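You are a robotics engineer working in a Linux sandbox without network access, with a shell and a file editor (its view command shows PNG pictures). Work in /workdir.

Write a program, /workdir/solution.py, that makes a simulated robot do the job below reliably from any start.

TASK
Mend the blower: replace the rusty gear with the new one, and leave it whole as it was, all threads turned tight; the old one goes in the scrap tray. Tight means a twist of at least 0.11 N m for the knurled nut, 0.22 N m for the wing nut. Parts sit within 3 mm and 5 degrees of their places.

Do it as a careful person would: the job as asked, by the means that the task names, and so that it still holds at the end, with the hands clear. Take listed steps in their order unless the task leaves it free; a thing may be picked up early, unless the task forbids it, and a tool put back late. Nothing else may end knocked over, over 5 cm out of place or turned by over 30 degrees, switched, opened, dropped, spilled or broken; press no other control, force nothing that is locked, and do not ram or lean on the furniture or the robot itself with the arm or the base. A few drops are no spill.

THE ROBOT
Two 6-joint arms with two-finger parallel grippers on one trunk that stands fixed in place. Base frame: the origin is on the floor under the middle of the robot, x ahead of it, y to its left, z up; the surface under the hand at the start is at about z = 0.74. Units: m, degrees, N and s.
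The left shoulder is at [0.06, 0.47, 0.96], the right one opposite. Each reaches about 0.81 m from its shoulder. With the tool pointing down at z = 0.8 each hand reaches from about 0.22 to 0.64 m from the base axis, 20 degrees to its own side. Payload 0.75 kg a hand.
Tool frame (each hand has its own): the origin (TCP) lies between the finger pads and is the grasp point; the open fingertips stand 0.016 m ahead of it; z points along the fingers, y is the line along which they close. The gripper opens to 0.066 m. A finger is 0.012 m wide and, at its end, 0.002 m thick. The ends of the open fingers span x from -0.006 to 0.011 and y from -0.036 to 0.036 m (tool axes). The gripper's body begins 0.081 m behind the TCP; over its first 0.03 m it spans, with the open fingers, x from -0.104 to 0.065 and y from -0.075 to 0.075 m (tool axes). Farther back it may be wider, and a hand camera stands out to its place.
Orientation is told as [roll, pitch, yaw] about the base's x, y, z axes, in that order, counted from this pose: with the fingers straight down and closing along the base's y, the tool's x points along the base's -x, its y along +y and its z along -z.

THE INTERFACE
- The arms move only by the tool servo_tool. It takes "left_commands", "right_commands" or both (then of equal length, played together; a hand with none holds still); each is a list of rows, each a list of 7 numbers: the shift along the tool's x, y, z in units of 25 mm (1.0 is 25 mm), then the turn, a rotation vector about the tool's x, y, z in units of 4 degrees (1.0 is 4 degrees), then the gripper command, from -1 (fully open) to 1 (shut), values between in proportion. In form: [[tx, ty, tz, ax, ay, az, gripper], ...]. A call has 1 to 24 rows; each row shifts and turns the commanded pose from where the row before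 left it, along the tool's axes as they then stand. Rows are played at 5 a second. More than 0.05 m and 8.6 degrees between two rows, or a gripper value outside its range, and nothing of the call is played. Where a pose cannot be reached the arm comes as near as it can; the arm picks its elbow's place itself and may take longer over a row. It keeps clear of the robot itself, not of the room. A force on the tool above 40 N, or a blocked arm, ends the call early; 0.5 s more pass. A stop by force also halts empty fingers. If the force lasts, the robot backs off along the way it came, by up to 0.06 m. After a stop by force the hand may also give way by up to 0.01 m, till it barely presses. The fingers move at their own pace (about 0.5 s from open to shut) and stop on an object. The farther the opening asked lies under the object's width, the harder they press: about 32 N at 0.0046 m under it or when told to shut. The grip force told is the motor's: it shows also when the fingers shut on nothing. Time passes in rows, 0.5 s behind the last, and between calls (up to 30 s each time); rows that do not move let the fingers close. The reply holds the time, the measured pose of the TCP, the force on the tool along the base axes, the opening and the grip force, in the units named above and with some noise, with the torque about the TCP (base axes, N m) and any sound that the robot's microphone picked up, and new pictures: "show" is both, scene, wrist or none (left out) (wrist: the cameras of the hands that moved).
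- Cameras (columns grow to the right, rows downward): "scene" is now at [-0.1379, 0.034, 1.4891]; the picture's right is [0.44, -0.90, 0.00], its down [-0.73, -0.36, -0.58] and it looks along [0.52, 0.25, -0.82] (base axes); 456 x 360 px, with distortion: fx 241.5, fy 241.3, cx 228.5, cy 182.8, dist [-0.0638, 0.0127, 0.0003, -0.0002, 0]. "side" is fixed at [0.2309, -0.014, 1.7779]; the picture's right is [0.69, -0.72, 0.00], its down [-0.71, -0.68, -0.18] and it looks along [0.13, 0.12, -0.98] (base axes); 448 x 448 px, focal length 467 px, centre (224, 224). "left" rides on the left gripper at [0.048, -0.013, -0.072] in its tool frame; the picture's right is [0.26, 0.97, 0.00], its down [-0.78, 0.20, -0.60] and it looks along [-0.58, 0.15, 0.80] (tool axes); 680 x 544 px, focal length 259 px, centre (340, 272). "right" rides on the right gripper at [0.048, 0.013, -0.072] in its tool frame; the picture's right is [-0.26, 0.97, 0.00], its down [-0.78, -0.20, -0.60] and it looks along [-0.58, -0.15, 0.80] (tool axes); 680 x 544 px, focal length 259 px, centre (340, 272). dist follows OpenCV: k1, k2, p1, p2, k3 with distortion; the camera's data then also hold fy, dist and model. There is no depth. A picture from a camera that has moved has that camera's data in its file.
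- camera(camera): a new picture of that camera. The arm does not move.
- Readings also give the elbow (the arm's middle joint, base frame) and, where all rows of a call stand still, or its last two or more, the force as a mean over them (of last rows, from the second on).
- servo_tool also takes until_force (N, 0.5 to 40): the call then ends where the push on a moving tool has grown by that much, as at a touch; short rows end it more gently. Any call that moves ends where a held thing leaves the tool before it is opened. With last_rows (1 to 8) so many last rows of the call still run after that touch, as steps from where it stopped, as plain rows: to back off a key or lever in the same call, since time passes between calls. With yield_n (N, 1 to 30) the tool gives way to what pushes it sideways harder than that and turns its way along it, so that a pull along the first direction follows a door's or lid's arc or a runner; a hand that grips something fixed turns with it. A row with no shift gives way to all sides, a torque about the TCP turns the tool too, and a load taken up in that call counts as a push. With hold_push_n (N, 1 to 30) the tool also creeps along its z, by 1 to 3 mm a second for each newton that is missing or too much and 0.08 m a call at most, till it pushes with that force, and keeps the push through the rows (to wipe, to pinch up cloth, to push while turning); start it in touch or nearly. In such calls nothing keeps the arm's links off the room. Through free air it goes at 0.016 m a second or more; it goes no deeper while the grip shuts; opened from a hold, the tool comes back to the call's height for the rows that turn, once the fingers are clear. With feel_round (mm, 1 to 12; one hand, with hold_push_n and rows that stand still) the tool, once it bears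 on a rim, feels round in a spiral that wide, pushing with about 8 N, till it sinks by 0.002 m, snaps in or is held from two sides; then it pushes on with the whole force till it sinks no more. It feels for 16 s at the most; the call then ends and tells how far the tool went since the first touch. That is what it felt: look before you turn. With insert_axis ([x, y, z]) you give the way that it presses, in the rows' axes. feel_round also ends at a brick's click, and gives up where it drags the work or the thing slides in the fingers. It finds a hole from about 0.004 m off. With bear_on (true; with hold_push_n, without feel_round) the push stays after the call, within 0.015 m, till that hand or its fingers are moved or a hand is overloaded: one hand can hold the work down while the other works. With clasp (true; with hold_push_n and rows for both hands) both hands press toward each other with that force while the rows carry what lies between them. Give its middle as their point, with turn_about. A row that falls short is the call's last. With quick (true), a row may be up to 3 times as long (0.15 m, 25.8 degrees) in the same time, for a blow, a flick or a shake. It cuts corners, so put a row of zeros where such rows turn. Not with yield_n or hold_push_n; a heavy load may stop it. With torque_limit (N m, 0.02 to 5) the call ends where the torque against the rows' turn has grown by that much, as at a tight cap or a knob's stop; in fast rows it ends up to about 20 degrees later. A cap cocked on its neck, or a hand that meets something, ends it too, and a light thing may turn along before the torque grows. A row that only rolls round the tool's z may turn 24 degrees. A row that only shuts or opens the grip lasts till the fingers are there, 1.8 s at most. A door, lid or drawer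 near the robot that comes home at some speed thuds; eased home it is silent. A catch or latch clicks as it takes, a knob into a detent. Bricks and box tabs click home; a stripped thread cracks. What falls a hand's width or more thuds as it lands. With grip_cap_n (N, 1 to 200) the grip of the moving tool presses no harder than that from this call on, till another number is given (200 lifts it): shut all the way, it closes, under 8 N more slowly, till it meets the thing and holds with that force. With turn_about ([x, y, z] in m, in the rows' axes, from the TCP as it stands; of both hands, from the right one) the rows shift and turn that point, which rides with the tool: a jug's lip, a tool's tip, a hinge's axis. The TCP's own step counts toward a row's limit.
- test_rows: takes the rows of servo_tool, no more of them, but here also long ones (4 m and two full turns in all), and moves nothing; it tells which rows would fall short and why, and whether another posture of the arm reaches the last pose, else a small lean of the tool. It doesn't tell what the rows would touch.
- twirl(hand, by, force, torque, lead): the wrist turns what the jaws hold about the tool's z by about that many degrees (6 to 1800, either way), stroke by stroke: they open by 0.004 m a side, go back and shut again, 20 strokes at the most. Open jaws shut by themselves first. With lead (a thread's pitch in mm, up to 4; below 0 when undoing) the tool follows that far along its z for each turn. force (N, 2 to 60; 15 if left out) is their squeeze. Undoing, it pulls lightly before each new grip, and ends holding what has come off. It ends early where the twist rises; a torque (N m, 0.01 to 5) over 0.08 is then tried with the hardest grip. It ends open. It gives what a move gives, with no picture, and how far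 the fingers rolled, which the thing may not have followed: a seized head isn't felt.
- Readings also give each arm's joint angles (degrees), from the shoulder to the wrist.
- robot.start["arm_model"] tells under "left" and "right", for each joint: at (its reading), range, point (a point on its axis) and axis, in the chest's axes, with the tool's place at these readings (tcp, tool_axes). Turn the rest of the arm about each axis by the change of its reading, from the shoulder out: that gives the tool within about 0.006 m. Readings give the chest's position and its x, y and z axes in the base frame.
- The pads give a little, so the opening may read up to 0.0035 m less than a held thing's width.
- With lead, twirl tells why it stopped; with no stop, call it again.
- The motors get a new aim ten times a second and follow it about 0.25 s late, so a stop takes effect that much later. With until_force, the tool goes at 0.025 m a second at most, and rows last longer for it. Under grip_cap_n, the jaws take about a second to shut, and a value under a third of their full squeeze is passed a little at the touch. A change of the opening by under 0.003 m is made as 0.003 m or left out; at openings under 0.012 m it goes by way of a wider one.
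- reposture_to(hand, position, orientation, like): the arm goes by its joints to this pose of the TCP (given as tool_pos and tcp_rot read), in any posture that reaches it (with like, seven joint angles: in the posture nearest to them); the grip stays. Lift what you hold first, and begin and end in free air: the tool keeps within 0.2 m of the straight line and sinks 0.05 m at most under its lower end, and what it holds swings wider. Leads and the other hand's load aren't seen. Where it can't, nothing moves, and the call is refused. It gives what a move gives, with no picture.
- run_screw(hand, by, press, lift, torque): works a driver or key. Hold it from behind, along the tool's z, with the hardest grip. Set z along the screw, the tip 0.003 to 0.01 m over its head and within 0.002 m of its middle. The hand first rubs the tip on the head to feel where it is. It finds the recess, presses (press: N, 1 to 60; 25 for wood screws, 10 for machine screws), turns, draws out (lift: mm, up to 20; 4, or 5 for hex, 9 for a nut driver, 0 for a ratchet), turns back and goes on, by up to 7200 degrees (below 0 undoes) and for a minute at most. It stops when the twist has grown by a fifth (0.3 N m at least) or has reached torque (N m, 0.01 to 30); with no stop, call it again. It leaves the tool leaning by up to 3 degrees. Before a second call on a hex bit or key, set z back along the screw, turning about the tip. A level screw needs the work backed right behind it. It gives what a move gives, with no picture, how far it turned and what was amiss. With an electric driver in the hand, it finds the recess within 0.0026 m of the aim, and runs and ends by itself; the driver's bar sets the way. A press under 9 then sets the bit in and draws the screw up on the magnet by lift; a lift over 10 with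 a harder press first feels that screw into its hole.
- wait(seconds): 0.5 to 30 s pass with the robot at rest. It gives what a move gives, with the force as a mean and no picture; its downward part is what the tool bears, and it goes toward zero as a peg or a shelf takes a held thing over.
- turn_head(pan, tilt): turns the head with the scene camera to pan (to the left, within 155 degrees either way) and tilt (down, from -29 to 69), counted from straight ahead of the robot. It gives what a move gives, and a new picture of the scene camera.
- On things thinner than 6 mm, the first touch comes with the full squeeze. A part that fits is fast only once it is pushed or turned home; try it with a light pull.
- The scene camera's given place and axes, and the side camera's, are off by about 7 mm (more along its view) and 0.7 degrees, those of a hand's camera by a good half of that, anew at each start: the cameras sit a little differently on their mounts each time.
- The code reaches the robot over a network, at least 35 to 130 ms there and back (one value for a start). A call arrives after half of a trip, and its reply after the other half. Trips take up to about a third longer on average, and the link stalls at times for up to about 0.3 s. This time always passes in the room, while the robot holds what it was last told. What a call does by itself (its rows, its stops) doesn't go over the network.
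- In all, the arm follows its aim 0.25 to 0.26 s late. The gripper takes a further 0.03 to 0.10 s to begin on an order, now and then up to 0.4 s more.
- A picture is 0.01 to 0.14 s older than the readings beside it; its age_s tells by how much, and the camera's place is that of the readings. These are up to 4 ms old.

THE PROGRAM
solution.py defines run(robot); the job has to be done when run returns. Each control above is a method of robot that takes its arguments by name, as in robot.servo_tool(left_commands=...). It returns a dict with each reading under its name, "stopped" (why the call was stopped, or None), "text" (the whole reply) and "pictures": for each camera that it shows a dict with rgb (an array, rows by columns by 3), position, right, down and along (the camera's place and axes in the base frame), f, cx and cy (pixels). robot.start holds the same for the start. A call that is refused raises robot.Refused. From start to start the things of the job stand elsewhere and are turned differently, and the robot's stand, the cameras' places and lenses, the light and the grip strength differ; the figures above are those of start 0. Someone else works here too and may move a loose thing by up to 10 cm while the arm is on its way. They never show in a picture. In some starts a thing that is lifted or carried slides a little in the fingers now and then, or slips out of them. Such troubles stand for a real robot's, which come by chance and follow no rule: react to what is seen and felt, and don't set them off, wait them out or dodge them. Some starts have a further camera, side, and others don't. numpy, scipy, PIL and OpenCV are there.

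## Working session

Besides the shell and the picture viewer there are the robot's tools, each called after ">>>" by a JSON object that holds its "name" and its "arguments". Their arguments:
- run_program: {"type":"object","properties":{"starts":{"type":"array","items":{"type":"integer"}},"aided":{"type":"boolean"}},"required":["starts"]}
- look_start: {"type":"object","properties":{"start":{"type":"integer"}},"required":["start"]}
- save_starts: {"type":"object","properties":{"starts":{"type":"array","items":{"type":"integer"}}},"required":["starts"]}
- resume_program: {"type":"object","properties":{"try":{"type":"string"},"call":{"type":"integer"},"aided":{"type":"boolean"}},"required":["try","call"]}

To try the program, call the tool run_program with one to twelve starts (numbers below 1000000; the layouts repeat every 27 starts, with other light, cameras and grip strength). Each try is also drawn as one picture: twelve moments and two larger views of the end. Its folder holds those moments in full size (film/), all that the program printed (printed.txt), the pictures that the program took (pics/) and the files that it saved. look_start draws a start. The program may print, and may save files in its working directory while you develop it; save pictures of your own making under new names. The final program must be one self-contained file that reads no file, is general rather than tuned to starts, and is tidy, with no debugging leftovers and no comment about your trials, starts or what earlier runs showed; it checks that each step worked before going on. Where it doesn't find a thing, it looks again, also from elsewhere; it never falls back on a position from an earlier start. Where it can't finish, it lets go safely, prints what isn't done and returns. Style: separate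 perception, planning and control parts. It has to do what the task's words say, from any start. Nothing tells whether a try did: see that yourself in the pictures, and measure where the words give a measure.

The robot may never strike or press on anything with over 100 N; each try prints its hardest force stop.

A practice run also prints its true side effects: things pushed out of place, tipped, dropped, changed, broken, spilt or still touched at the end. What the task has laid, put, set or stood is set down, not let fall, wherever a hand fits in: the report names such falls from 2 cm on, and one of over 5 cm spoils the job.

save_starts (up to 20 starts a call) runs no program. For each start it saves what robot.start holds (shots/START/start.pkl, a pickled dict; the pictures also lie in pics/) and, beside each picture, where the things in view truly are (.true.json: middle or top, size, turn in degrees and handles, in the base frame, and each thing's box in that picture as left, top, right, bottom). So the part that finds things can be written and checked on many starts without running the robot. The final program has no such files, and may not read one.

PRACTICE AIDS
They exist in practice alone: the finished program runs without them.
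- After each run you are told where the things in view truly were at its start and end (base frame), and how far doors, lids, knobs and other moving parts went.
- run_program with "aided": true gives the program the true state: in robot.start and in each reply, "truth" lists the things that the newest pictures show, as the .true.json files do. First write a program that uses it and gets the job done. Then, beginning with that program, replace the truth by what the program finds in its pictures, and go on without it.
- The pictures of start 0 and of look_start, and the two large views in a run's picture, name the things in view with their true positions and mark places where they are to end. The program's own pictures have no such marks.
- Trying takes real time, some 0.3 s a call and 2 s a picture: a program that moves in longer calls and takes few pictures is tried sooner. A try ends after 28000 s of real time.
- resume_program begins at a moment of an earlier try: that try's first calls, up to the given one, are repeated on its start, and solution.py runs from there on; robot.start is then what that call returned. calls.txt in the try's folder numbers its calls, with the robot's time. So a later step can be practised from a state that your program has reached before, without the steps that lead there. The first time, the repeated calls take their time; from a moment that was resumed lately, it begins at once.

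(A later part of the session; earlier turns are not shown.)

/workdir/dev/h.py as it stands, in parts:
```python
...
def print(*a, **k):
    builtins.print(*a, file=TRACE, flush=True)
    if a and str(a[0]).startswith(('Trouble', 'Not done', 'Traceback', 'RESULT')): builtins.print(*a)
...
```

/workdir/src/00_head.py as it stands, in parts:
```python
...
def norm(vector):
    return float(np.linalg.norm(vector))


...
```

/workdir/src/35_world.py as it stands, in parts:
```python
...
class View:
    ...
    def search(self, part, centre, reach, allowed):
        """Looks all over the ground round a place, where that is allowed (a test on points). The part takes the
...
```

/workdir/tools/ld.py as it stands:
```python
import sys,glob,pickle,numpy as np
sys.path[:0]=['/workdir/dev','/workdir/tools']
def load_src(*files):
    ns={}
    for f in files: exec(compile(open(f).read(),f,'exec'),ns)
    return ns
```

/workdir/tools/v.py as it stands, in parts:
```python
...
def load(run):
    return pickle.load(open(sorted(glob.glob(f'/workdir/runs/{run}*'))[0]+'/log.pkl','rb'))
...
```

View /workdir/out/a.png

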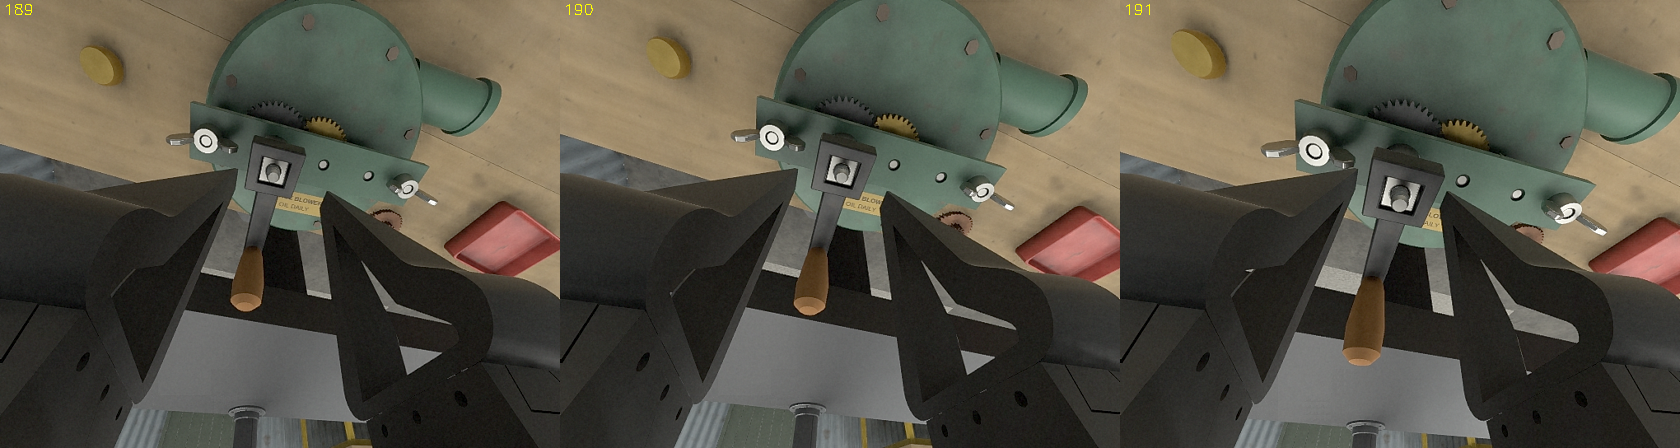

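```bash
cd /workdir; export PYTHONPATH=tools:$PYTHONPATH; cat tools/v.py; cat tools/offl.py; python - <<'E'
import pickle
L=pickle.load(open('runs/065_start30/log.pkl','rb'))
for i in (5,187,188,189,190,191):
    t=L[i]['truth']; t=t if isinstance(t,list) else t['things']
    print(i,[x for x in t if x['name']=='crank'])
E
sed -n '/SAVED s14/,/SAVED s15/p' runs/065_start32/trace.txt | tail -45 | cut -c1-150
```

```text
# v.py run idx[:part] ... [sc=..] [cols=..] [raw] : overlays on logged views (new log format)
import sys,pickle,glob,numpy as np,cv2
sys.path.insert(0,'/workdir/tools')
from ld import load_src; from draw import overlay; from zoom import sheet
def NS(): return load_src(*sorted(glob.glob('/workdir/src/*.py')))
def load(run):
    return pickle.load(open(sorted(glob.glob(f'/workdir/runs/{run}*'))[0]+'/log.pkl','rb'))
def picture(ns,e):
    f,c=e['lens']; return ns['Picture'](dict(rgb=cv2.imdecode(e['png'],-1),f=f[0],fy=f[1],cx=c[0]+.5,cy=c[1]+.5,right=[1,0,0],down=[0,1,0],along=[0,0,1],position=[0,0,0]))
def bodies(ns,e,P=None):
    P=P or ns['job_parts'](); B={'housing':(ns['HOUSING'],e['housing'])}
    for k,f in e['parts'].items(): B[k]=(P[k].shapes[k in e.get('tipped',[])],f)
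    return B,[(ns['FINGER_SCREENS'][s],e['tool']@ns['pose']((0,s*e['opening']/2,0))) for s in(-1,1)]
if __name__=='__main__':
    ns=NS(); L=load(sys.argv[1]); a=sys.argv[2:]; kw=dict(x.split('=') for x in a if '=' in x); ims=[]; P=ns['job_parts']()
    for x in a:
        if not x.lstrip('-')[0].isdigit(): continue
        i,*only=x.split(':'); e=L[int(i)]; pic=picture(ns,e); B,F=bodies(ns,e,P)
        it=[(s,f,[b for j,b in B.items() if j!=k]+F) for k,(s,f) in B.items() if not only or any(k.startswith(o) for o in only)]
        box=(0,0,680,544)
        if only:
            Q=np.vstack([pic.project(ns['apply'](f,s.corners)) for s,f,o in it]); m=int(kw.get('m',15)); l,t=np.clip(Q.min(0)-m,0,500).astype(int); r,b=np.clip(Q.max(0)+m,[l+30,t+30],[680,544]).astype(int); box=(l,t,r,b)
        im=overlay(ns,pic,[] if 'raw' in a else it,box,int(kw.get('sc',480))); cv2.putText(im,x,(3,14),0,0.5,(255,255,0),1); ims.append(im)
    sheet(ims,int(kw.get('cols',4)),'/workdir/out/a.png')
"""Offline fitter from a saved state."""
import sys,pickle,types,os,numpy as np,glob
ns={}; exec(''.join(open(f).read() for f in sorted(glob.glob('/workdir/src/*.py'))),ns); globals().update(ns)
np.set_printoptions(precision=2,suppress=True,linewidth=200)
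def fitter(path):
    d=pickle.load(open(path,'rb')); st=dict(pickle.load(open('/workdir/shots/0/start.pkl','rb'))); st['arm_model']=d['model']; st['chest position']=d['chest']
    f=NutFitter(types.SimpleNamespace(start=st)); arms={A.side:A for A in f.arms}; f.housing,f.arm=d['housing'],arms.get(d['arm']); f.table.bare,f.table.leaflet=d['table']
    for s,a in d['arms'].items():
        A=arms[s]; A.joints=A.aim=a['aim']
        if a['cal']: A.calibration=Calibration(A.chain,np.eye(4),np.eye(4)); A.calibration.__dict__.update(a['cal'])
    for k,(place,mounted,holder) in d['parts'].items():
        p=f.parts[k]; p.place,p.mounted,p.holder=place,mounted,arms.get(holder); p.tipped,p.width=d['tipped'][k]
        if holder: arms[holder].load=p
    return f
5 [{'name': 'crank', 'centre': [0.363, 0.143, 0.886], 'size': [0.106, 0.032, 0.058], 'yaw': -174.0, 'tilt': 3, 'foot_top_z': [0.855, 0.917]}]
187 [{'name': 'crank', 'centre': [0.363, 0.144, 0.887], 'size': [0.106, 0.032, 0.058], 'yaw': -174.0, 'tilt': 1, 'foot_top_z': [0.858, 0.916]}]
188 [{'name': 'crank', 'centre': [0.364, 0.142, 0.887], 'size': [0.106, 0.032, 0.058], 'yaw': -174.0, 'tilt': 1, 'foot_top_z': [0.857, 0.917]}]
189 [{'name': 'crank', 'centre': [0.361, 0.142, 0.884], 'size': [0.106, 0.032, 0.058], 'yaw': -174.0, 'tilt': 6, 'foot_top_z': [0.85, 0.919]}]
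190 [{'name': 'crank', 'centre': [0.361, 0.142, 0.884], 'size': [0.106, 0.032, 0.058], 'yaw': -174.0, 'tilt': 6, 'foot_top_z': [0.85, 0.919]}]
191 [{'name': 'crank', 'centre': [0.361, 0.142, 0.884], 'size': [0.106, 0.032, 0.058], 'yaw': -174.0, 'tilt': 6, 'foot_top_z': [0.85, 0.919]}]
  unwound 619 tool [-40.   -1.1 149.7] sw 123 lean 10.2 op 29.4 push -2.0 Tz 0.07 z 131.0
  unwound 617 tool [-40.   -1.2 149.6] sw 121 lean 10.2 op 29.4 push -1.3 Tz 0.08 z 131.0
  unwound 615 tool [-40.   -1.2 149.6] sw 119 lean 10.1 op 29.5 push -1.4 Tz 0.10 z 131.0
  unwound 613 tool [-40.   -1.2 149.5] sw 117 lean 10.1 op 29.5 push -3.3 Tz 0.04 z 131.0
  unwound 611 tool [-39.8  -1.3 149.5] sw 115 lean 10.2 op 29.5 push -4.1 Tz 0.03 z 131.0
  unwound 609 tool [-39.8  -1.3 149.5] sw 113 lean 10.1 op 29.5 push -2.2 Tz 0.10 z 131.0
  unwound 607 tool [-39.9  -1.3 149.4] sw 111 lean 10.1 op 29.5 push -2.8 Tz 0.05 z 131.0
  unwound 605 tool [-39.9  -1.3 149.3] sw 108 lean 10.2 op 29.5 push -1.7 Tz 0.04 z 131.0
  unwound 603 tool [-39.9  -1.4 149.3] sw 106 lean 10.1 op 29.6 push -1.1 Tz 0.08 z 131.0
  unwound 601 tool [-39.9  -1.4 149.3] sw 105 lean 10.1 op 29.6 push -3.6 Tz 0.05 z 130.9
  unwound 599 tool [-40.   -1.5 149.2] sw 103 lean 10.1 op 29.6 push -1.6 Tz 0.09 z 130.9
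  unwound 597 tool [-40.   -1.5 149.2] sw 100 lean 10.1 op 29.6 push -3.0 Tz 0.04 z 130.9
  unwound 595 tool [-40.   -1.5 149.1] sw 98 lean 10.1 op 29.6 push -2.2 Tz 0.02 z 130.9
  unwound 593 tool [-40.   -1.5 149.1] sw 96 lean 10.1 op 29.6 push -1.2 Tz 0.06 z 130.9
  unwound 591 tool [-40.1  -1.6 149.1] sw 94 lean 10.1 op 29.6 push -1.6 Tz 0.06 z 130.9
  unwound 589 tool [-40.1  -1.6 149.1] sw 92 lean 10.1 op 29.6 push -3.5 Tz 0.05 z 130.9
  unwound 587 tool [-40.1  -1.6 149.1] sw 90 lean 10.1 op 29.6 push -2.1 Tz 0.09 z 130.9
  unwound 585 tool [-40.1  -1.6 149. ] sw 88 lean 10.0 op 29.6 push -2.6 Tz 0.05 z 130.9
  unwound 583 tool [-40.1  -1.6 149. ] sw 86 lean 10.0 op 29.6 push -2.0 Tz 0.04 z 130.9
  unwound 581 tool [-40.1  -1.6 149. ] sw 84 lean 10.1 op 29.6 push -2.2 Tz 0.04 z 130.9
  unwound 579 tool [-40.1  -1.7 149. ] sw 82 lean 10.0 op 29.6 push -3.2 Tz 0.03 z 130.9
  unwound 577 tool [-40.2  -1.7 149. ] sw 80 lean 10.0 op 29.6 push -2.1 Tz 0.05 z 130.9
  unwound 575 tool [-40.2  -1.7 149. ] sw 78 lean 10.0 op 29.6 push -1.0 Tz 0.08 z 130.9
  unwound 573 tool [-40.2  -1.5 148.8] sw 76 lean 10.0 op 29.6 push -0.7 Tz 0.06 z 130.8
  unwound 571 tool [-40.2  -1.5 148.8] sw 74 lean 10.0 op 29.6 push -2.2 Tz 0.04 z 130.8
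  unwound 569 tool [-40.3  -1.6 148.8] sw 72 lean 10.0 op 29.6 push -1.8 Tz 0.09 z 130.8
  unwound 567 tool [-40.3  -1.6 148.8] sw 70 lean 10.0 op 29.6 push -1.4 Tz 0.06 z 130.8
  unwound 565 tool [-40.4  -1.6 148.8] sw 68 lean 9.9 op 29.5 push -1.1 Tz 0.05 z 130.8
  unwound 563 tool [-40.4  -1.6 148.8] sw 66 lean 9.9 op 29.5 push -0.7 Tz 0.12 z 130.8
  unwound 561 tool [-40.4  -1.6 148.8] sw 64 lean 9.9 op 29.5 push -3.1 Tz 0.08 z 130.8
  unwound 559 tool [-40.5  -1.7 148.8] sw 63 lean 10.0 op 29.5 push -2.6 Tz 0.08 z 130.8
  unwound 557 tool [-40.5  -1.7 148.8] sw 60 lean 9.9 op 29.5 push -1.5 Tz 0.08 z 130.8
  unwound 555 tool [-40.6  -1.7 148.8] sw 58 lean 9.9 op 29.5 push -2.6 Tz 0.16 z 130.8
  unwound 553 tool [-40.6  -1.7 148.8] sw 57 lean 9.9 op 29.5 push -0.6 Tz 0.19 z 130.8
  unwound 551 tool [-40.6  -1.6 148.7] sw 55 lean 9.9 op 29.5 push 1.7 Tz 0.25 z 130.8
  unwound 549 tool [-40.7  -1.6 148.7] sw 53 lean 9.9 op 29.4 push 0.0 Tz 0.24 z 130.8
  unwound 547 tool [-40.7  -1.7 148.8] sw 51 lean 9.9 op 29.4 push -1.9 Tz 0.21 z 130.8
  unwound 545 tool [-40.9  -1.7 148.7] sw 49 lean 9.9 op 29.4 push -2.0 Tz 0.24 z 130.8
  unwound 543 tool [-40.9  -1.7 148.6] sw 47 lean 9.9 op 29.4 push -0.3 Tz 0.28 z 130.7
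  unwound 541 tool [-40.9  -1.8 148.6] sw 45 lean 9.9 op 29.4 push -1.9 Tz 0.26 z 130.7
  unwound 540 tool [-40.9  -1.9 148.6] sw 44 lean 9.9 op 29.3 push -1.2 Tz 0.31 z 130.7
   #238 housing doubt 0.1 sup 0.83 len 557 [ 0.3  0.6 -0.1] [ 0.  -0.1  0.1] cpu 0.0
   #238 knurled nut sup 0.67 len 165 col 0.86 d [-0.  -0.3  0.2] [ 0.  0. -0.] at [-40.1   0.2 130.9] yaw -152.6 tilt 0.0
Done: put on the knurled nut.
SAVED s15 call 1821 t 2073.9
```

```bash
cd /workdir; export PYTHONPATH=tools:$PYTHONPATH; python tools/v.py 065_start30 188:crank 189:crank 190:crank 191:crank sc=700 cols=4; grep -n "def crank_shape" -A14 src/15_parts.py; sed -n '/^def fit_shape/,/^def [a-z_]*(/p' src/20_percept.py
```

```text
97:def crank_shape(tipped):
98-    shape = Shape()
99-    shape.prism(rectangle(-15.8, 15.8, -15.8, 15.8), 0, 11.6, 'iron')
100-    for z in (11.5, -0.05)[:1 + tipped]:
101-        shape.prism(rectangle(-8.9, 8.9, -8.9, 8.9), z, z + 0.15, 'hole')
102-    shape.prism(rectangle(15.8, 88, -7.5, 7.5), 0, 7.8, 'iron')
103-    shape.lathe([(7.8, 8), (11.5, 38), (10.5, 54), (6, 58)], 'handle', (78.5, 0))
104-    return shape
105-
106-
107-def knurled_nut_shape(tipped):
108-    shape = Shape()
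109-    foot = [(11.7, 0), (11.7, 3), (14.4, 3)] if tipped else [(13.6, 0)]
110-    shape.lathe(foot + [(15, 3.4), (15, 13), (13.3, 17)], 'brass')
111-    if tipped:
def fit_shape(picture, shape, frame, prior, others=(), riders=(), spans=(6, 4, 2.5, 2), centre=None):
    """Moves a shape (its pose in the camera's frame) until its edges lie on those of the picture.

    prior is the 6 x 6 information on a nudge away from centre. others hide it, as do riders, which move with it.
    """
    centre = frame if centre is None else centre
    edges = None
    for span in spans:
        if edges is None or np.abs(picture.project(apply(frame, edges.points)) - edges.pixels).max() > 1.5:
            edges = visible_edges(picture, shape, frame, list(others) + [(s, frame @ f) for s, f in riders])
        if len(edges.index) < 8:
            return Fit(frame, np.zeros((6, 6)), 0.0, 0.0, 0.0)
        seen_at = picture.project(apply(frame, edges.points))
        offsets, confidence = find_edges(picture, edges, seen_at, span)
        for scale in np.array([0.6, 0.4, 0.3, 0.22, 0.22]) * span:
            miss = offsets - ((picture.project(apply(frame, edges.points)) - seen_at) * edges.normals).sum(axis=1)
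            weights = edges.weights * confidence / (1 + (miss / scale) ** 2) ** 2 / EDGE_VARIANCE
            slopes = edge_slopes(picture, edges, frame)
            information = slopes.T @ (slopes * weights[:, None])
            pull = slopes.T @ (weights * miss) - prior @ difference(frame, centre)
            frame = nudged(frame, np.linalg.solve(information + prior * (1 + scale ** 2), pull))
    found = edges.weights * (confidence > 0.15) * (np.abs(miss) < 0.9)
    at_hole = (edges.sides == MATERIAL['hole']).any(axis=1)
    return Fit(frame, information, found.sum() / edges.weights.sum(), found.sum(),
               (found[at_hole].sum() + 3) / (edges.weights[at_hole].sum() + 3))


def square_angle(picture, frame):
```

View /workdir/out/a.png

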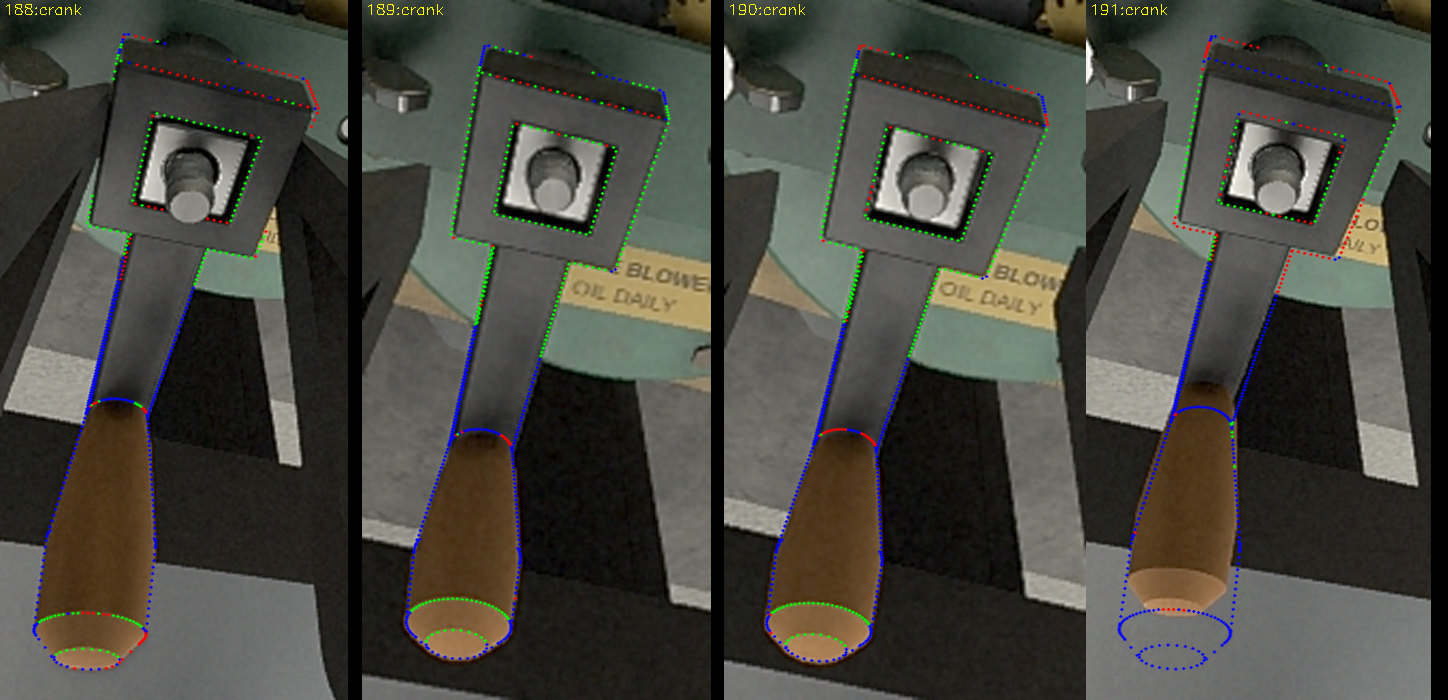

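```bash
cd /workdir; sed -n 1,215p src/20_percept.py; grep -n "BACKDROP" -B1 -A6 src/15_parts.py; cat tools/draw.py
```

```text
# ======================================================================================
# Perception
# ======================================================================================

def tones_of(colours):
    """The two hue figures and the log brightness of colours."""
    logs = np.log(np.asarray(colours, np.float32) + 6.0)
    brightness = np.log(np.mean(colours, axis=-1) + 1.0)
    return np.stack([logs[..., 0] - logs[..., 1], logs[..., 2] - logs[..., 1], brightness], axis=-1)


def table_tones(rgb):
    """How the table top looks in this picture; all other colours are judged against it."""
    tones = tones_of(cv2.blur(rgb, (5, 5))[::5, ::5]).reshape(-1, 3)
    tones, middle = tones[tones[:, 2] > math.log(35)], np.r_[TABLE_HUE, math.log(100)]
    for radius in (0.14, 0.11, 0.08, 0.06, 0.05):
        near = np.linalg.norm(tones[:, :2] - middle[:2], axis=1) < radius
        if near.sum() > 60:
            middle = np.median(tones[near], axis=0)
    return middle


class Picture:
    """A picture with its lens; points are given in the camera's frame (right, down, along)."""

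    def __init__(self, data):
        self.rgb = np.asarray(data['rgb'])[..., :3].astype(np.float32)
        self.focal = np.array([data['f'], data.get('fy', data['f'])], float)
        self.centre = np.array([data['cx'], data['cy']], float) - 0.5
        self.radial = np.asarray(data.get('dist', np.zeros(5)), float)[:2]
        axes = Rotation.from_matrix(np.array([data['right'], data['down'], data['along']], float).T)
        self.told = pose(np.asarray(data['position'], float) * 1000, axes.as_matrix())
        self.table, self.blurred = table_tones(self.rgb), cv2.GaussianBlur(self.rgb, (0, 0), 0.8)
        self.unblank()

    def project(self, points):
        flat = points[..., :2] / np.maximum(points[..., 2:], 1e-3)
        if self.radial.any():
            square = np.minimum((flat ** 2).sum(axis=-1, keepdims=True), 2.5)
            flat = flat * (1 + self.radial[0] * square + self.radial[1] * square ** 2)
        return flat * self.focal + self.centre

    def rays(self, pixels):
        seen = flat = (np.asarray(pixels, float) - self.centre) / self.focal
        for _ in range(6 if self.radial.any() else 0):
            square = (flat ** 2).sum(axis=-1, keepdims=True)
            flat = seen / (1 + self.radial[0] * square + self.radial[1] * square ** 2)
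        return unit(np.concatenate([flat, np.ones_like(flat[..., :1])], axis=-1))

    def inside(self, pixels, margin=0):
        height, width = self.rgb.shape[:2]
        return ((pixels >= margin) & (pixels <= np.array([width, height]) - 1 - margin)).all(axis=-1)

    def sample(self, pixels, image=None):
        """Values of the image at a two-dimensional array of pixels."""
        pixels = pixels.astype(np.float32)
        return cv2.remap(self.rgb if image is None else image, pixels[..., 0], pixels[..., 1],
                         cv2.INTER_LINEAR, borderMode=cv2.BORDER_REPLICATE)

    def likeness(self, colours, material):
        """From 0 to 1: how well colours suit a material. The hue of overexposed ones tells little."""
        look, tones = LOOKS[material], tones_of(colours) - self.table
        stray = ((tones[..., :2] - look[..., :2]) ** 2).sum(axis=-1) / look[..., 2] ** 2
        stray = stray / np.where(colours.max(axis=-1) > 245, 9, 1)
        excess = tones[..., 2] - np.clip(tones[..., 2], np.log(look[..., 3]), np.log(look[..., 4]))
        return np.exp(-0.5 * (stray + (excess / 0.2) ** 2))

    def blank(self, bodies, least=0.0):
        """Leaves out of later matches the bare table, and what these bodies cover if it has the least likeness to them."""
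        height, width = self.rgb.shape[:2]
        grid = np.stack(np.meshgrid(np.arange(2, width, 5), np.arange(2, height, 5)), axis=-1)
        distance, material, _ = cast(bodies, np.zeros(3), self.rays(grid.reshape(-1, 2)))
        self.blanked, self.maps = np.zeros((height, width), bool), {}
        self.bare = self.likeness(self.blurred, MATERIAL['table'])
        for kind in np.unique(material[np.isfinite(distance)]):
            covered = cv2.dilate((material == kind).reshape(grid.shape[:2]).astype(np.uint8), np.ones((3, 3)))
            covered = cv2.resize(covered, (width, height), interpolation=cv2.INTER_NEAREST) > 0
            self.blanked[covered] |= self.likeness(self.blurred[covered], kind) >= least

    def blank_wide(self, width):
        """Also leaves out whatever else is wider than so many pixels, with its corners and fringes."""
        other = cv2.medianBlur((~self.blanked & (self.bare < 0.25)).astype(np.uint8), 5)
        wide = cv2.morphologyEx(other, cv2.MORPH_OPEN, np.ones((width, width)))
        for _ in range(width // 2):
            wide = cv2.dilate(wide, np.ones((5, 5))) & other
        self.blanked |= cv2.dilate(wide, np.ones((9, 9))) > 0

    def unblank(self):
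        self.blanked, self.bare, self.maps = False, 0.0, {}

    def shows(self, material, points, beyond=0.15):
        """The likeness to a material at the places where points appear; beyond, where they do not."""
        if material not in self.maps:
            self.maps[material] = np.where(self.blanked, beyond, self.likeness(self.blurred, material) * (1 - self.bare))
        pixels = self.project(points)
        inside = self.inside(pixels) & (points[..., 2] > 5)
        column, row = np.moveaxis((pixels * inside[..., None]).round().astype(int), -1, 0)
        return np.where(inside, self.maps[material][row, column], beyond)


EDGE_VARIANCE = 6.0
Edges = namedtuple('Edges', 'index points pixels normals weights sides')

# A fitted pose with its information, the share and the length of the edges that were found, and that share for holes alone.
Fit = namedtuple('Fit', 'pose information support length holes')


def visible_edges(picture, shape, frame, others):
    """The edges of a shape that should show clearly, with the materials to both sides of each."""
    eye = np.zeros(3)
    points, steps = shape.edges(inverse(frame)[:3, 3])
    ahead = apply(frame, points)
    pixels = picture.project(ahead)
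    along = picture.project(apply(frame, points + steps / 2)) - picture.project(apply(frame, points - steps / 2))
    length = np.linalg.norm(along, axis=1)
    index = np.flatnonzero((ahead[:, 2] > 10) & picture.inside(pixels, 4) & (length > 0.15))
    bodies = [(shape, frame)] + list(others)
    distance = cast(bodies, eye, unit(ahead[index]))[0]
    index = index[distance > np.linalg.norm(ahead[index], axis=1) - 0.6]
    normals = unit(along[index])[:, ::-1] * (1, -1)
    across = pixels[index, None] + normals[:, None] * np.array([-3.0, -1.0, 1.0, 3.0])[:, None]
    _, material, facing = cast(bodies, eye, picture.rays(across.reshape(-1, 2)))
    material, facing = material.reshape(-1, 4), facing.reshape(-1, 4, 3)
    change = np.where(material[:, 1:] != material[:, :-1], 1.0,
                      0.4 * ((facing[:, 1:] * facing[:, :-1]).sum(axis=2) < 0.8))
    weights = change[:, 1] * (1 - 0.7 * change[:, 0]) * (1 - 0.7 * change[:, 2]) * np.minimum(length[index], 4)
    weights[(material == MATERIAL['unknown']).any(axis=1)] = 0
    keep = weights > 0
    index = index[keep]
    return Edges(index, points[index], pixels[index], normals[keep], weights[keep], material[keep, 1:3])


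def find_edges(picture, edges, pixels, span):
    """Searches across each edge for the colour step that suits it; gives its offset and a confidence."""
    reach = int(2 * span) + 6
    offsets = np.arange(-reach, reach + 1) * 0.5
    line = pixels[:, None] + edges.normals[:, None] * offsets[:, None]
    aside = (edges.normals[:, ::-1] * (0.8, -0.8))[:, None]
    profile = (picture.sample(line - aside) + picture.sample(line) + picture.sample(line + aside)) / 3
    slope = cv2.filter2D(profile, -1, np.array([[-0.5, -1, -0.9, 0, 0.9, 1, 0.5]], np.float32) / 4.4)
    strength = np.linalg.norm(slope, axis=2)
    middle, before, after = strength[:, 5:-5], strength[:, 4:-6], strength[:, 6:-4]
    low, high = profile[:, 1:-9], profile[:, 9:-1]
    suits = (picture.likeness(low, edges.sides[:, :1]) + 0.1) * (picture.likeness(high, edges.sides[:, 1:]) + 0.1)
    contrast = middle / (4 + 0.06 * (low + high).mean(axis=2))
    score = ((middle >= before) & (middle > after)) * suits * contrast ** 2 / (0.3 + contrast ** 2)
    best = (score * np.sqrt(contrast) * np.exp(-0.7 * (offsets[5:-5] / span) ** 2)).argmax(axis=1)
    pick = np.arange(len(best)), best
    bend = np.minimum(before[pick] + after[pick] - 2 * middle[pick], -1e-6)
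    fine = np.clip(0.5 * (before[pick] - after[pick]) / bend, -0.5, 0.5)
    return offsets[5:-5][best] + 0.5 * fine, np.minimum(score[pick], 1.0)


def edge_slopes(picture, edges, frame):
    """How far each edge moves across itself in the picture for each component of a nudge."""
    ahead = apply(frame, edges.points)
    flat = edges.normals * picture.focal
    shift = np.c_[flat, -(flat * ahead[:, :2]).sum(axis=1) / ahead[:, 2]] / ahead[:, 2:]
    return np.c_[shift, np.radians(np.cross(ahead - frame[:3, 3], shift))]


def fit_shape(picture, shape, frame, prior, others=(), riders=(), spans=(6, 4, 2.5, 2), centre=None):
    """Moves a shape (its pose in the camera's frame) until its edges lie on those of the picture.

    prior is the 6 x 6 information on a nudge away from centre. others hide it, as do riders, which move with it.
    """
    centre = frame if centre is None else centre
    edges = None
    for span in spans:
        if edges is None or np.abs(picture.project(apply(frame, edges.points)) - edges.pixels).max() > 1.5:
            edges = visible_edges(picture, shape, frame, list(others) + [(s, frame @ f) for s, f in riders])
        if len(edges.index) < 8:
            return Fit(frame, np.zeros((6, 6)), 0.0, 0.0, 0.0)
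        seen_at = picture.project(apply(frame, edges.points))
        offsets, confidence = find_edges(picture, edges, seen_at, span)
        for scale in np.array([0.6, 0.4, 0.3, 0.22, 0.22]) * span:
            miss = offsets - ((picture.project(apply(frame, edges.points)) - seen_at) * edges.normals).sum(axis=1)
            weights = edges.weights * confidence / (1 + (miss / scale) ** 2) ** 2 / EDGE_VARIANCE
            slopes = edge_slopes(picture, edges, frame)
            information = slopes.T @ (slopes * weights[:, None])
            pull = slopes.T @ (weights * miss) - prior @ difference(frame, centre)
            frame = nudged(frame, np.linalg.solve(information + prior * (1 + scale ** 2), pull))
    found = edges.weights * (confidence > 0.15) * (np.abs(miss) < 0.9)
    at_hole = (edges.sides == MATERIAL['hole']).any(axis=1)
    return Fit(frame, information, found.sum() / edges.weights.sum(), found.sum(),
               (found[at_hole].sum() + 3) / (edges.weights[at_hole].sum() + 3))


def square_angle(picture, frame):
    """How far the square on top of the crank wheel is turned against this pose of it; 0 if it does not show clearly."""
    angles = np.arange(-45, 45, 1.5)
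    side = np.stack(np.meshgrid(np.arange(6, 9.9, 0.3), np.linspace(-5.5, 5.5, 12), WHEEL_HEIGHT, indexing='ij'), axis=-1)
    points = np.array([apply(frame @ upright(0, 0, 0, angle + quarter), side[:, :, 0])
                       for angle in angles for quarter in (0, 90, 180, 270)])
    lines = np.log(picture.sample(picture.project(points).reshape(-1, 12, 2)).mean(axis=2) + 10).mean(axis=1)
    lines = lines.reshape(len(angles), 4, -1)
    scores = np.abs(lines[..., 2:] - lines[..., :-2]).max(axis=2).sum(axis=1)
    return angles[scores.argmax()] if scores.max() > 2.1 * np.median(scores) else 0.0


def spread(shift, angle, axes=np.eye(3)):
    """The information of independent errors along and about the given axes."""
    sigma = np.r_[np.broadcast_to(shift, 3), np.broadcast_to(angle, 3)]
    both = np.kron(np.eye(2), axes[:3, :3])
    return both @ np.diag(sigma ** -2.0) @ both.T


def stencil(picture, bodies, others, cells=40):
    """Points on the bodies and just round them, each with a material and a weight for or against it."""
    corners = np.vstack([apply(frame, shape.corners) for shape, frame in bodies])
    pixels = picture.project(corners[corners[:, 2] > 5]) if (corners[:, 2] > 5).any() else np.zeros((1, 2))
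    low, high = np.clip([pixels.min(axis=0), pixels.max(axis=0)], 0, picture.rgb.shape[1::-1])
    step = max(math.sqrt(np.prod(high - low)) / cells, 0.7)
132-FINGER_SCREENS = {side: finger_screen(side) for side in (-1, 1)}
133:HOUSING, BACKDROP = housing_shape(), backdrop_shape()
import numpy as np,cv2
def overlay(ns,pic,items,box=None,sc=3,gamma=0.7,span=2.5):
    H,W=pic.rgb.shape[:2]
    es=[ns['visible_edges'](pic,s,f,o) for s,f,o in items]
    if box is None:
        P=np.vstack([e.pixels for e in es]+[np.zeros((0,2))]); 
        if not len(P): P=np.array([[0,0],[W,H]])
        l,t=np.maximum(P.min(0)-12,0).astype(int); r,b=np.minimum(P.max(0)+12,[W,H]).astype(int)
    else: l,t,r,b=box
    if sc>20: sc=sc/max(r-l,b-t)
    im=cv2.resize(pic.rgb[t:b,l:r],None,fx=sc,fy=sc,interpolation=cv2.INTER_CUBIC)
    im=(255*(np.clip(im,0,255)/255.)**gamma).astype(np.uint8)
    for e in es:
        if len(e.index)==0: continue
        off,cf=ns['find_edges'](pic,e,e.pixels,span)
        for p,o,c in zip(e.pixels,off,cf):
            col=(0,0,255) if c<0.15 else (0,255,0) if abs(o)<0.9 else (255,0,0)
            cv2.circle(im,tuple((((p-[l,t]+.5)*sc-.5)*8).astype(int).tolist()),7,col,-1,cv2.LINE_AA,3)
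    return im
```

```bash
cd /workdir; export PYTHONPATH=tools:$PYTHONPATH; grep -n "def backdrop_shape" -A6 src/15_parts.py; cat > /tmp/d.py <<'E'
import re,glob,pickle,numpy as np
rx=re.compile(r'#(\d+) (.+?) \(held\)( REJECTED)? sup (\S+) len (\d+) col (\S+) d \[(.*?)\] \[(.*?)\] at \[(.*?)\] yaw (\S+) tilt (\S+)')
n=0
for d in sorted(glob.glob('runs/06[45]_*')):
    L=None; prev=None
    for line in open(d+'/trace.txt'):
        m=rx.search(line)
        if m and prev and prev[1]==m[1]:
            dt=np.linalg.norm([float(x) for x in m[8].split()]); d0=np.linalg.norm([float(x) for x in prev[8].split()])
            if L is None: L=pickle.load(open(d+'/log.pkl','rb'))
            t=L[int(m[1])]['truth']; t=t if isinstance(t,list) else t['things']
            tt=[x.get('tilt',0) for x in t if x['name'] in m[2]]
            n+=1
            if abs(float(prev[11])-float(m[11]))>1.5:
                print(d[5:],m[1],m[2][:12].ljust(12),'local',prev[4],prev[5],prev[6],'tilt',prev[11].rjust(5),'R' if prev[3] else ' ','| wide',m[4],m[5],m[6],'tilt',m[11].rjust(5),'R' if m[3] else ' ','true',tt)
        prev=m
print(n)
E
python /tmp/d.py
```

```text
125:def backdrop_shape():
126-    shape = Shape()
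127-    shape.prism(rectangle(-600, 600, -600, 600), 200, 210, 'hole', edges=False)
128-    return shape
129-
130-
131-FINGERTIP, FULL_OPENING, TRAY_FLOOR = 16.0, 66.0, 4.0
064_start11 100 new gear     local 0.39 142 0.69 tilt   1.4   | wide 0.87 304 0.78 tilt   7.6   true [7]
064_start13 126 gear bridge  local 0.36 202 0.71 tilt   1.4   | wide 0.96 660 0.82 tilt   7.5   true [8]
064_start26 271 rusty gear   local 0.26 87 0.41 tilt   0.4 R | wide 0.59 211 0.45 tilt   2.3   true [0]
064_start4 105 crank wheel  local 0.40 255 0.66 tilt   0.7   | wide 0.69 432 0.71 tilt   3.3   true [3, 0]
064_start4 124 gear bridge  local 0.40 289 0.71 tilt   1.6   | wide 0.96 682 0.75 tilt   8.0   true [8]
064_start6 127 outer wing n local 0.69 308 0.69 tilt   0.4   | wide 0.68 315 0.71 tilt   2.7   true [0, 0]
064_start6 130 outer wing n local 0.70 309 0.68 tilt   1.1   | wide 0.77 326 0.70 tilt   4.4   true [0, 3]
065_start27 183 knurled nut  local 0.63 155 0.75 tilt   0.0   | wide 0.57 186 0.74 tilt  15.4   true [0]
065_start27 211 rusty gear   local 0.18 69 0.27 tilt   0.6 R | wide 0.22 125 0.26 tilt  17.2 R true [0]
065_start27 212 rusty gear   local 0.13 49 0.23 tilt   0.7 R | wide 0.25 125 0.24 tilt  13.7 R true [0]
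065_start28 137 outer wing n local 0.43 212 0.27 tilt   2.3 R | wide 0.77 342 0.65 tilt   0.4   true [0, 0]
065_start29 13 knurled nut  local 0.69 177 0.77 tilt   0.5   | wide 0.72 214 0.75 tilt  20.7   true [2]
065_start29 123 outer wing n local 0.69 329 0.69 tilt   1.1   | wide 0.72 360 0.68 tilt   6.8   true [0, 1]
065_start29 124 outer wing n local 0.66 326 0.42 tilt   7.3   | wide 0.68 325 0.39 tilt   3.9   true [0, 1]
065_start29 132 outer wing n local 0.26 116 0.49 tilt   0.5 R | wide 0.61 258 0.64 tilt   5.5   true [0, 6]
065_start29 133 outer wing n local 0.56 236 0.63 tilt   0.8   | wide 0.58 245 0.65 tilt   3.2   true [0, 7]
065_start32 13 knurled nut  local 0.52 121 0.78 tilt   0.5   | wide 0.80 234 0.80 tilt  17.0   true [2]
065_start32 122 gear bridge  local 0.42 292 0.76 tilt   4.2   | wide 0.94 686 0.82 tilt   7.8   true [8]
065_start32 210 knurled nut  local 0.68 159 0.82 tilt   0.5   | wide 0.68 177 0.82 tilt  11.7   true [0]
065_start32 211 knurled nut  local 0.60 151 0.76 tilt  11.1   | wide 0.60 161 0.77 tilt  14.7   true [0]
065_start32 225 knurled nut  local 0.64 152 0.81 tilt   0.7   | wide 0.66 167 0.82 tilt  11.3   true [1]
065_start32 226 knurled nut  local 0.62 158 0.83 tilt  11.6   | wide 0.63 183 0.81 tilt  38.4   true [1]
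065_start32 227 knurled nut  local 0.65 195 0.86 tilt  38.5   | wide 0.77 186 0.86 tilt  10.2   true [7]
065_start32 229 knurled nut  local 0.67 161 0.79 tilt   1.8   | wide 0.79 184 0.78 tilt   5.3   true [5]
065_start40 119 gear bridge  local 0.61 468 0.80 tilt   5.7   | wide 0.97 725 0.84 tilt   7.7   true [7]
065_start43 148 inner wing n local 0.10 8 0.29 tilt   0.8 R | wide 0.39 28 0.44 tilt  19.7 R true [2, 0]
065_start43 150 inner wing n local 0.04 3 0.31 tilt   0.2 R | wide 0.30 18 0.33 tilt  11.8 R true [1, 0]
065_start53 58 outer wing n local 0.65 295 0.71 tilt   5.1   | wide 0.87 365 0.71 tilt  11.4   true [0, 11]
68
```

```bash
cd /workdir; export PYTHONPATH=tools:$PYTHONPATH; grep -n "#1[2345] " -A1 runs/065_start32/trace.txt | cut -c1-170; grep -n "#1[2345] " -A1 runs/065_start29/trace.txt | cut -c1-170;  python tools/v.py 065_start32 13:knurl 14:knurl 15:knurl 210:knurl 225:knurl 209:knurl sc=420 cols=3 m=30
```

```text
49:   #12 housing doubt 0.1 sup 0.87 len 735 [ 0.  -0.3  0. ] [-0.  0. -0.] cpu 0.0
50:   #12 knurled nut sup 0.36 len 115 col 0.69 d [ 0.  -0.   0.1] [ 0.  0. -0.] at [-40.   -0.  138.8] yaw -127.9 tilt 0.0
51-    lower True n=0 miss [-0.9 -0.5  1.2  0. ] tool [-40.5   1.  156.5] sw -169 lean 0.6 op 51.6 push -4.4 Tz 0.03
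--
57:   #13 knurled nut (held) sup 0.52 len 121 col 0.78 d [ 0.2  0.3 -0.9] [-0.7  1.1 -0. ] at [-40.8  -0.9 198.6] yaw -149.5 tilt 0.5
58:   #13 knurled nut (held) sup 0.80 len 234 col 0.80 d [ 2.5  0.2 -0.7] [  1.2 -15.9   0.2] at [-42.8  -2.  199.6] yaw -149.3 tilt 17.0
59- set_down [call 91 t 144]
60:   #15 knurled nut (held) sup 0.79 len 231 col 0.82 d [ 0.3  0.2 -0.9] [ 0.1 -0.3 -0. ] at [-150.3  -94.9   19.5] yaw 163.8 tilt 0.3
61-    lower False n=6 miss [-0.1  2.1  0.6 -0.2] tool [-149.6  -94.8   19.8] sw 87 lean 14.7 op 28.7 push 12.1 Tz 0.00
49:   #12 housing doubt 0.1 sup 0.86 len 704 [-0.1  0.1  0.1] [-0.  0. -0.] cpu 0.0
50:   #12 knurled nut sup 0.41 len 145 col 0.76 d [0.1 0.  0.1] [-0.  0.  0.] at [-40.1  -0.1 138.3] yaw -126.3 tilt 0.0
51-    lower True n=0 miss [ 0.6 -0.7  1.8  0. ] tool [-40.7  -0.6 155.5] sw -170 lean 1.1 op 51.7 push -3.5 Tz 0.02
--
57:   #13 knurled nut (held) sup 0.69 len 177 col 0.77 d [ 1.   0.4 -0.6] [-0.4  0.9 -0. ] at [-40.6  -0.9 197.8] yaw -147.9 tilt 0.5
58:   #13 knurled nut (held) sup 0.72 len 214 col 0.75 d [ 3.   0.2 -0.2] [  2.4 -20.    0.2] at [-42.3  -1.8 199.3] yaw -147.8 tilt 20.7
59- set_down [call 98 t 159]
60:   #15 knurled nut (held) sup 0.79 len 233 col 0.85 d [ 0.1  0.1 -0.9] [ 0.2 -0.1 -0. ] at [-176.3   -0.4   18.8] yaw 179.2 tilt 0.5
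61-    lower False n=3 miss [-0.2  0.6 -4.   0.1] tool [-178.9   -0.7   23.3] sw 83 lean 20.5 op 28.7 push 6.9 Tz -0.17
```

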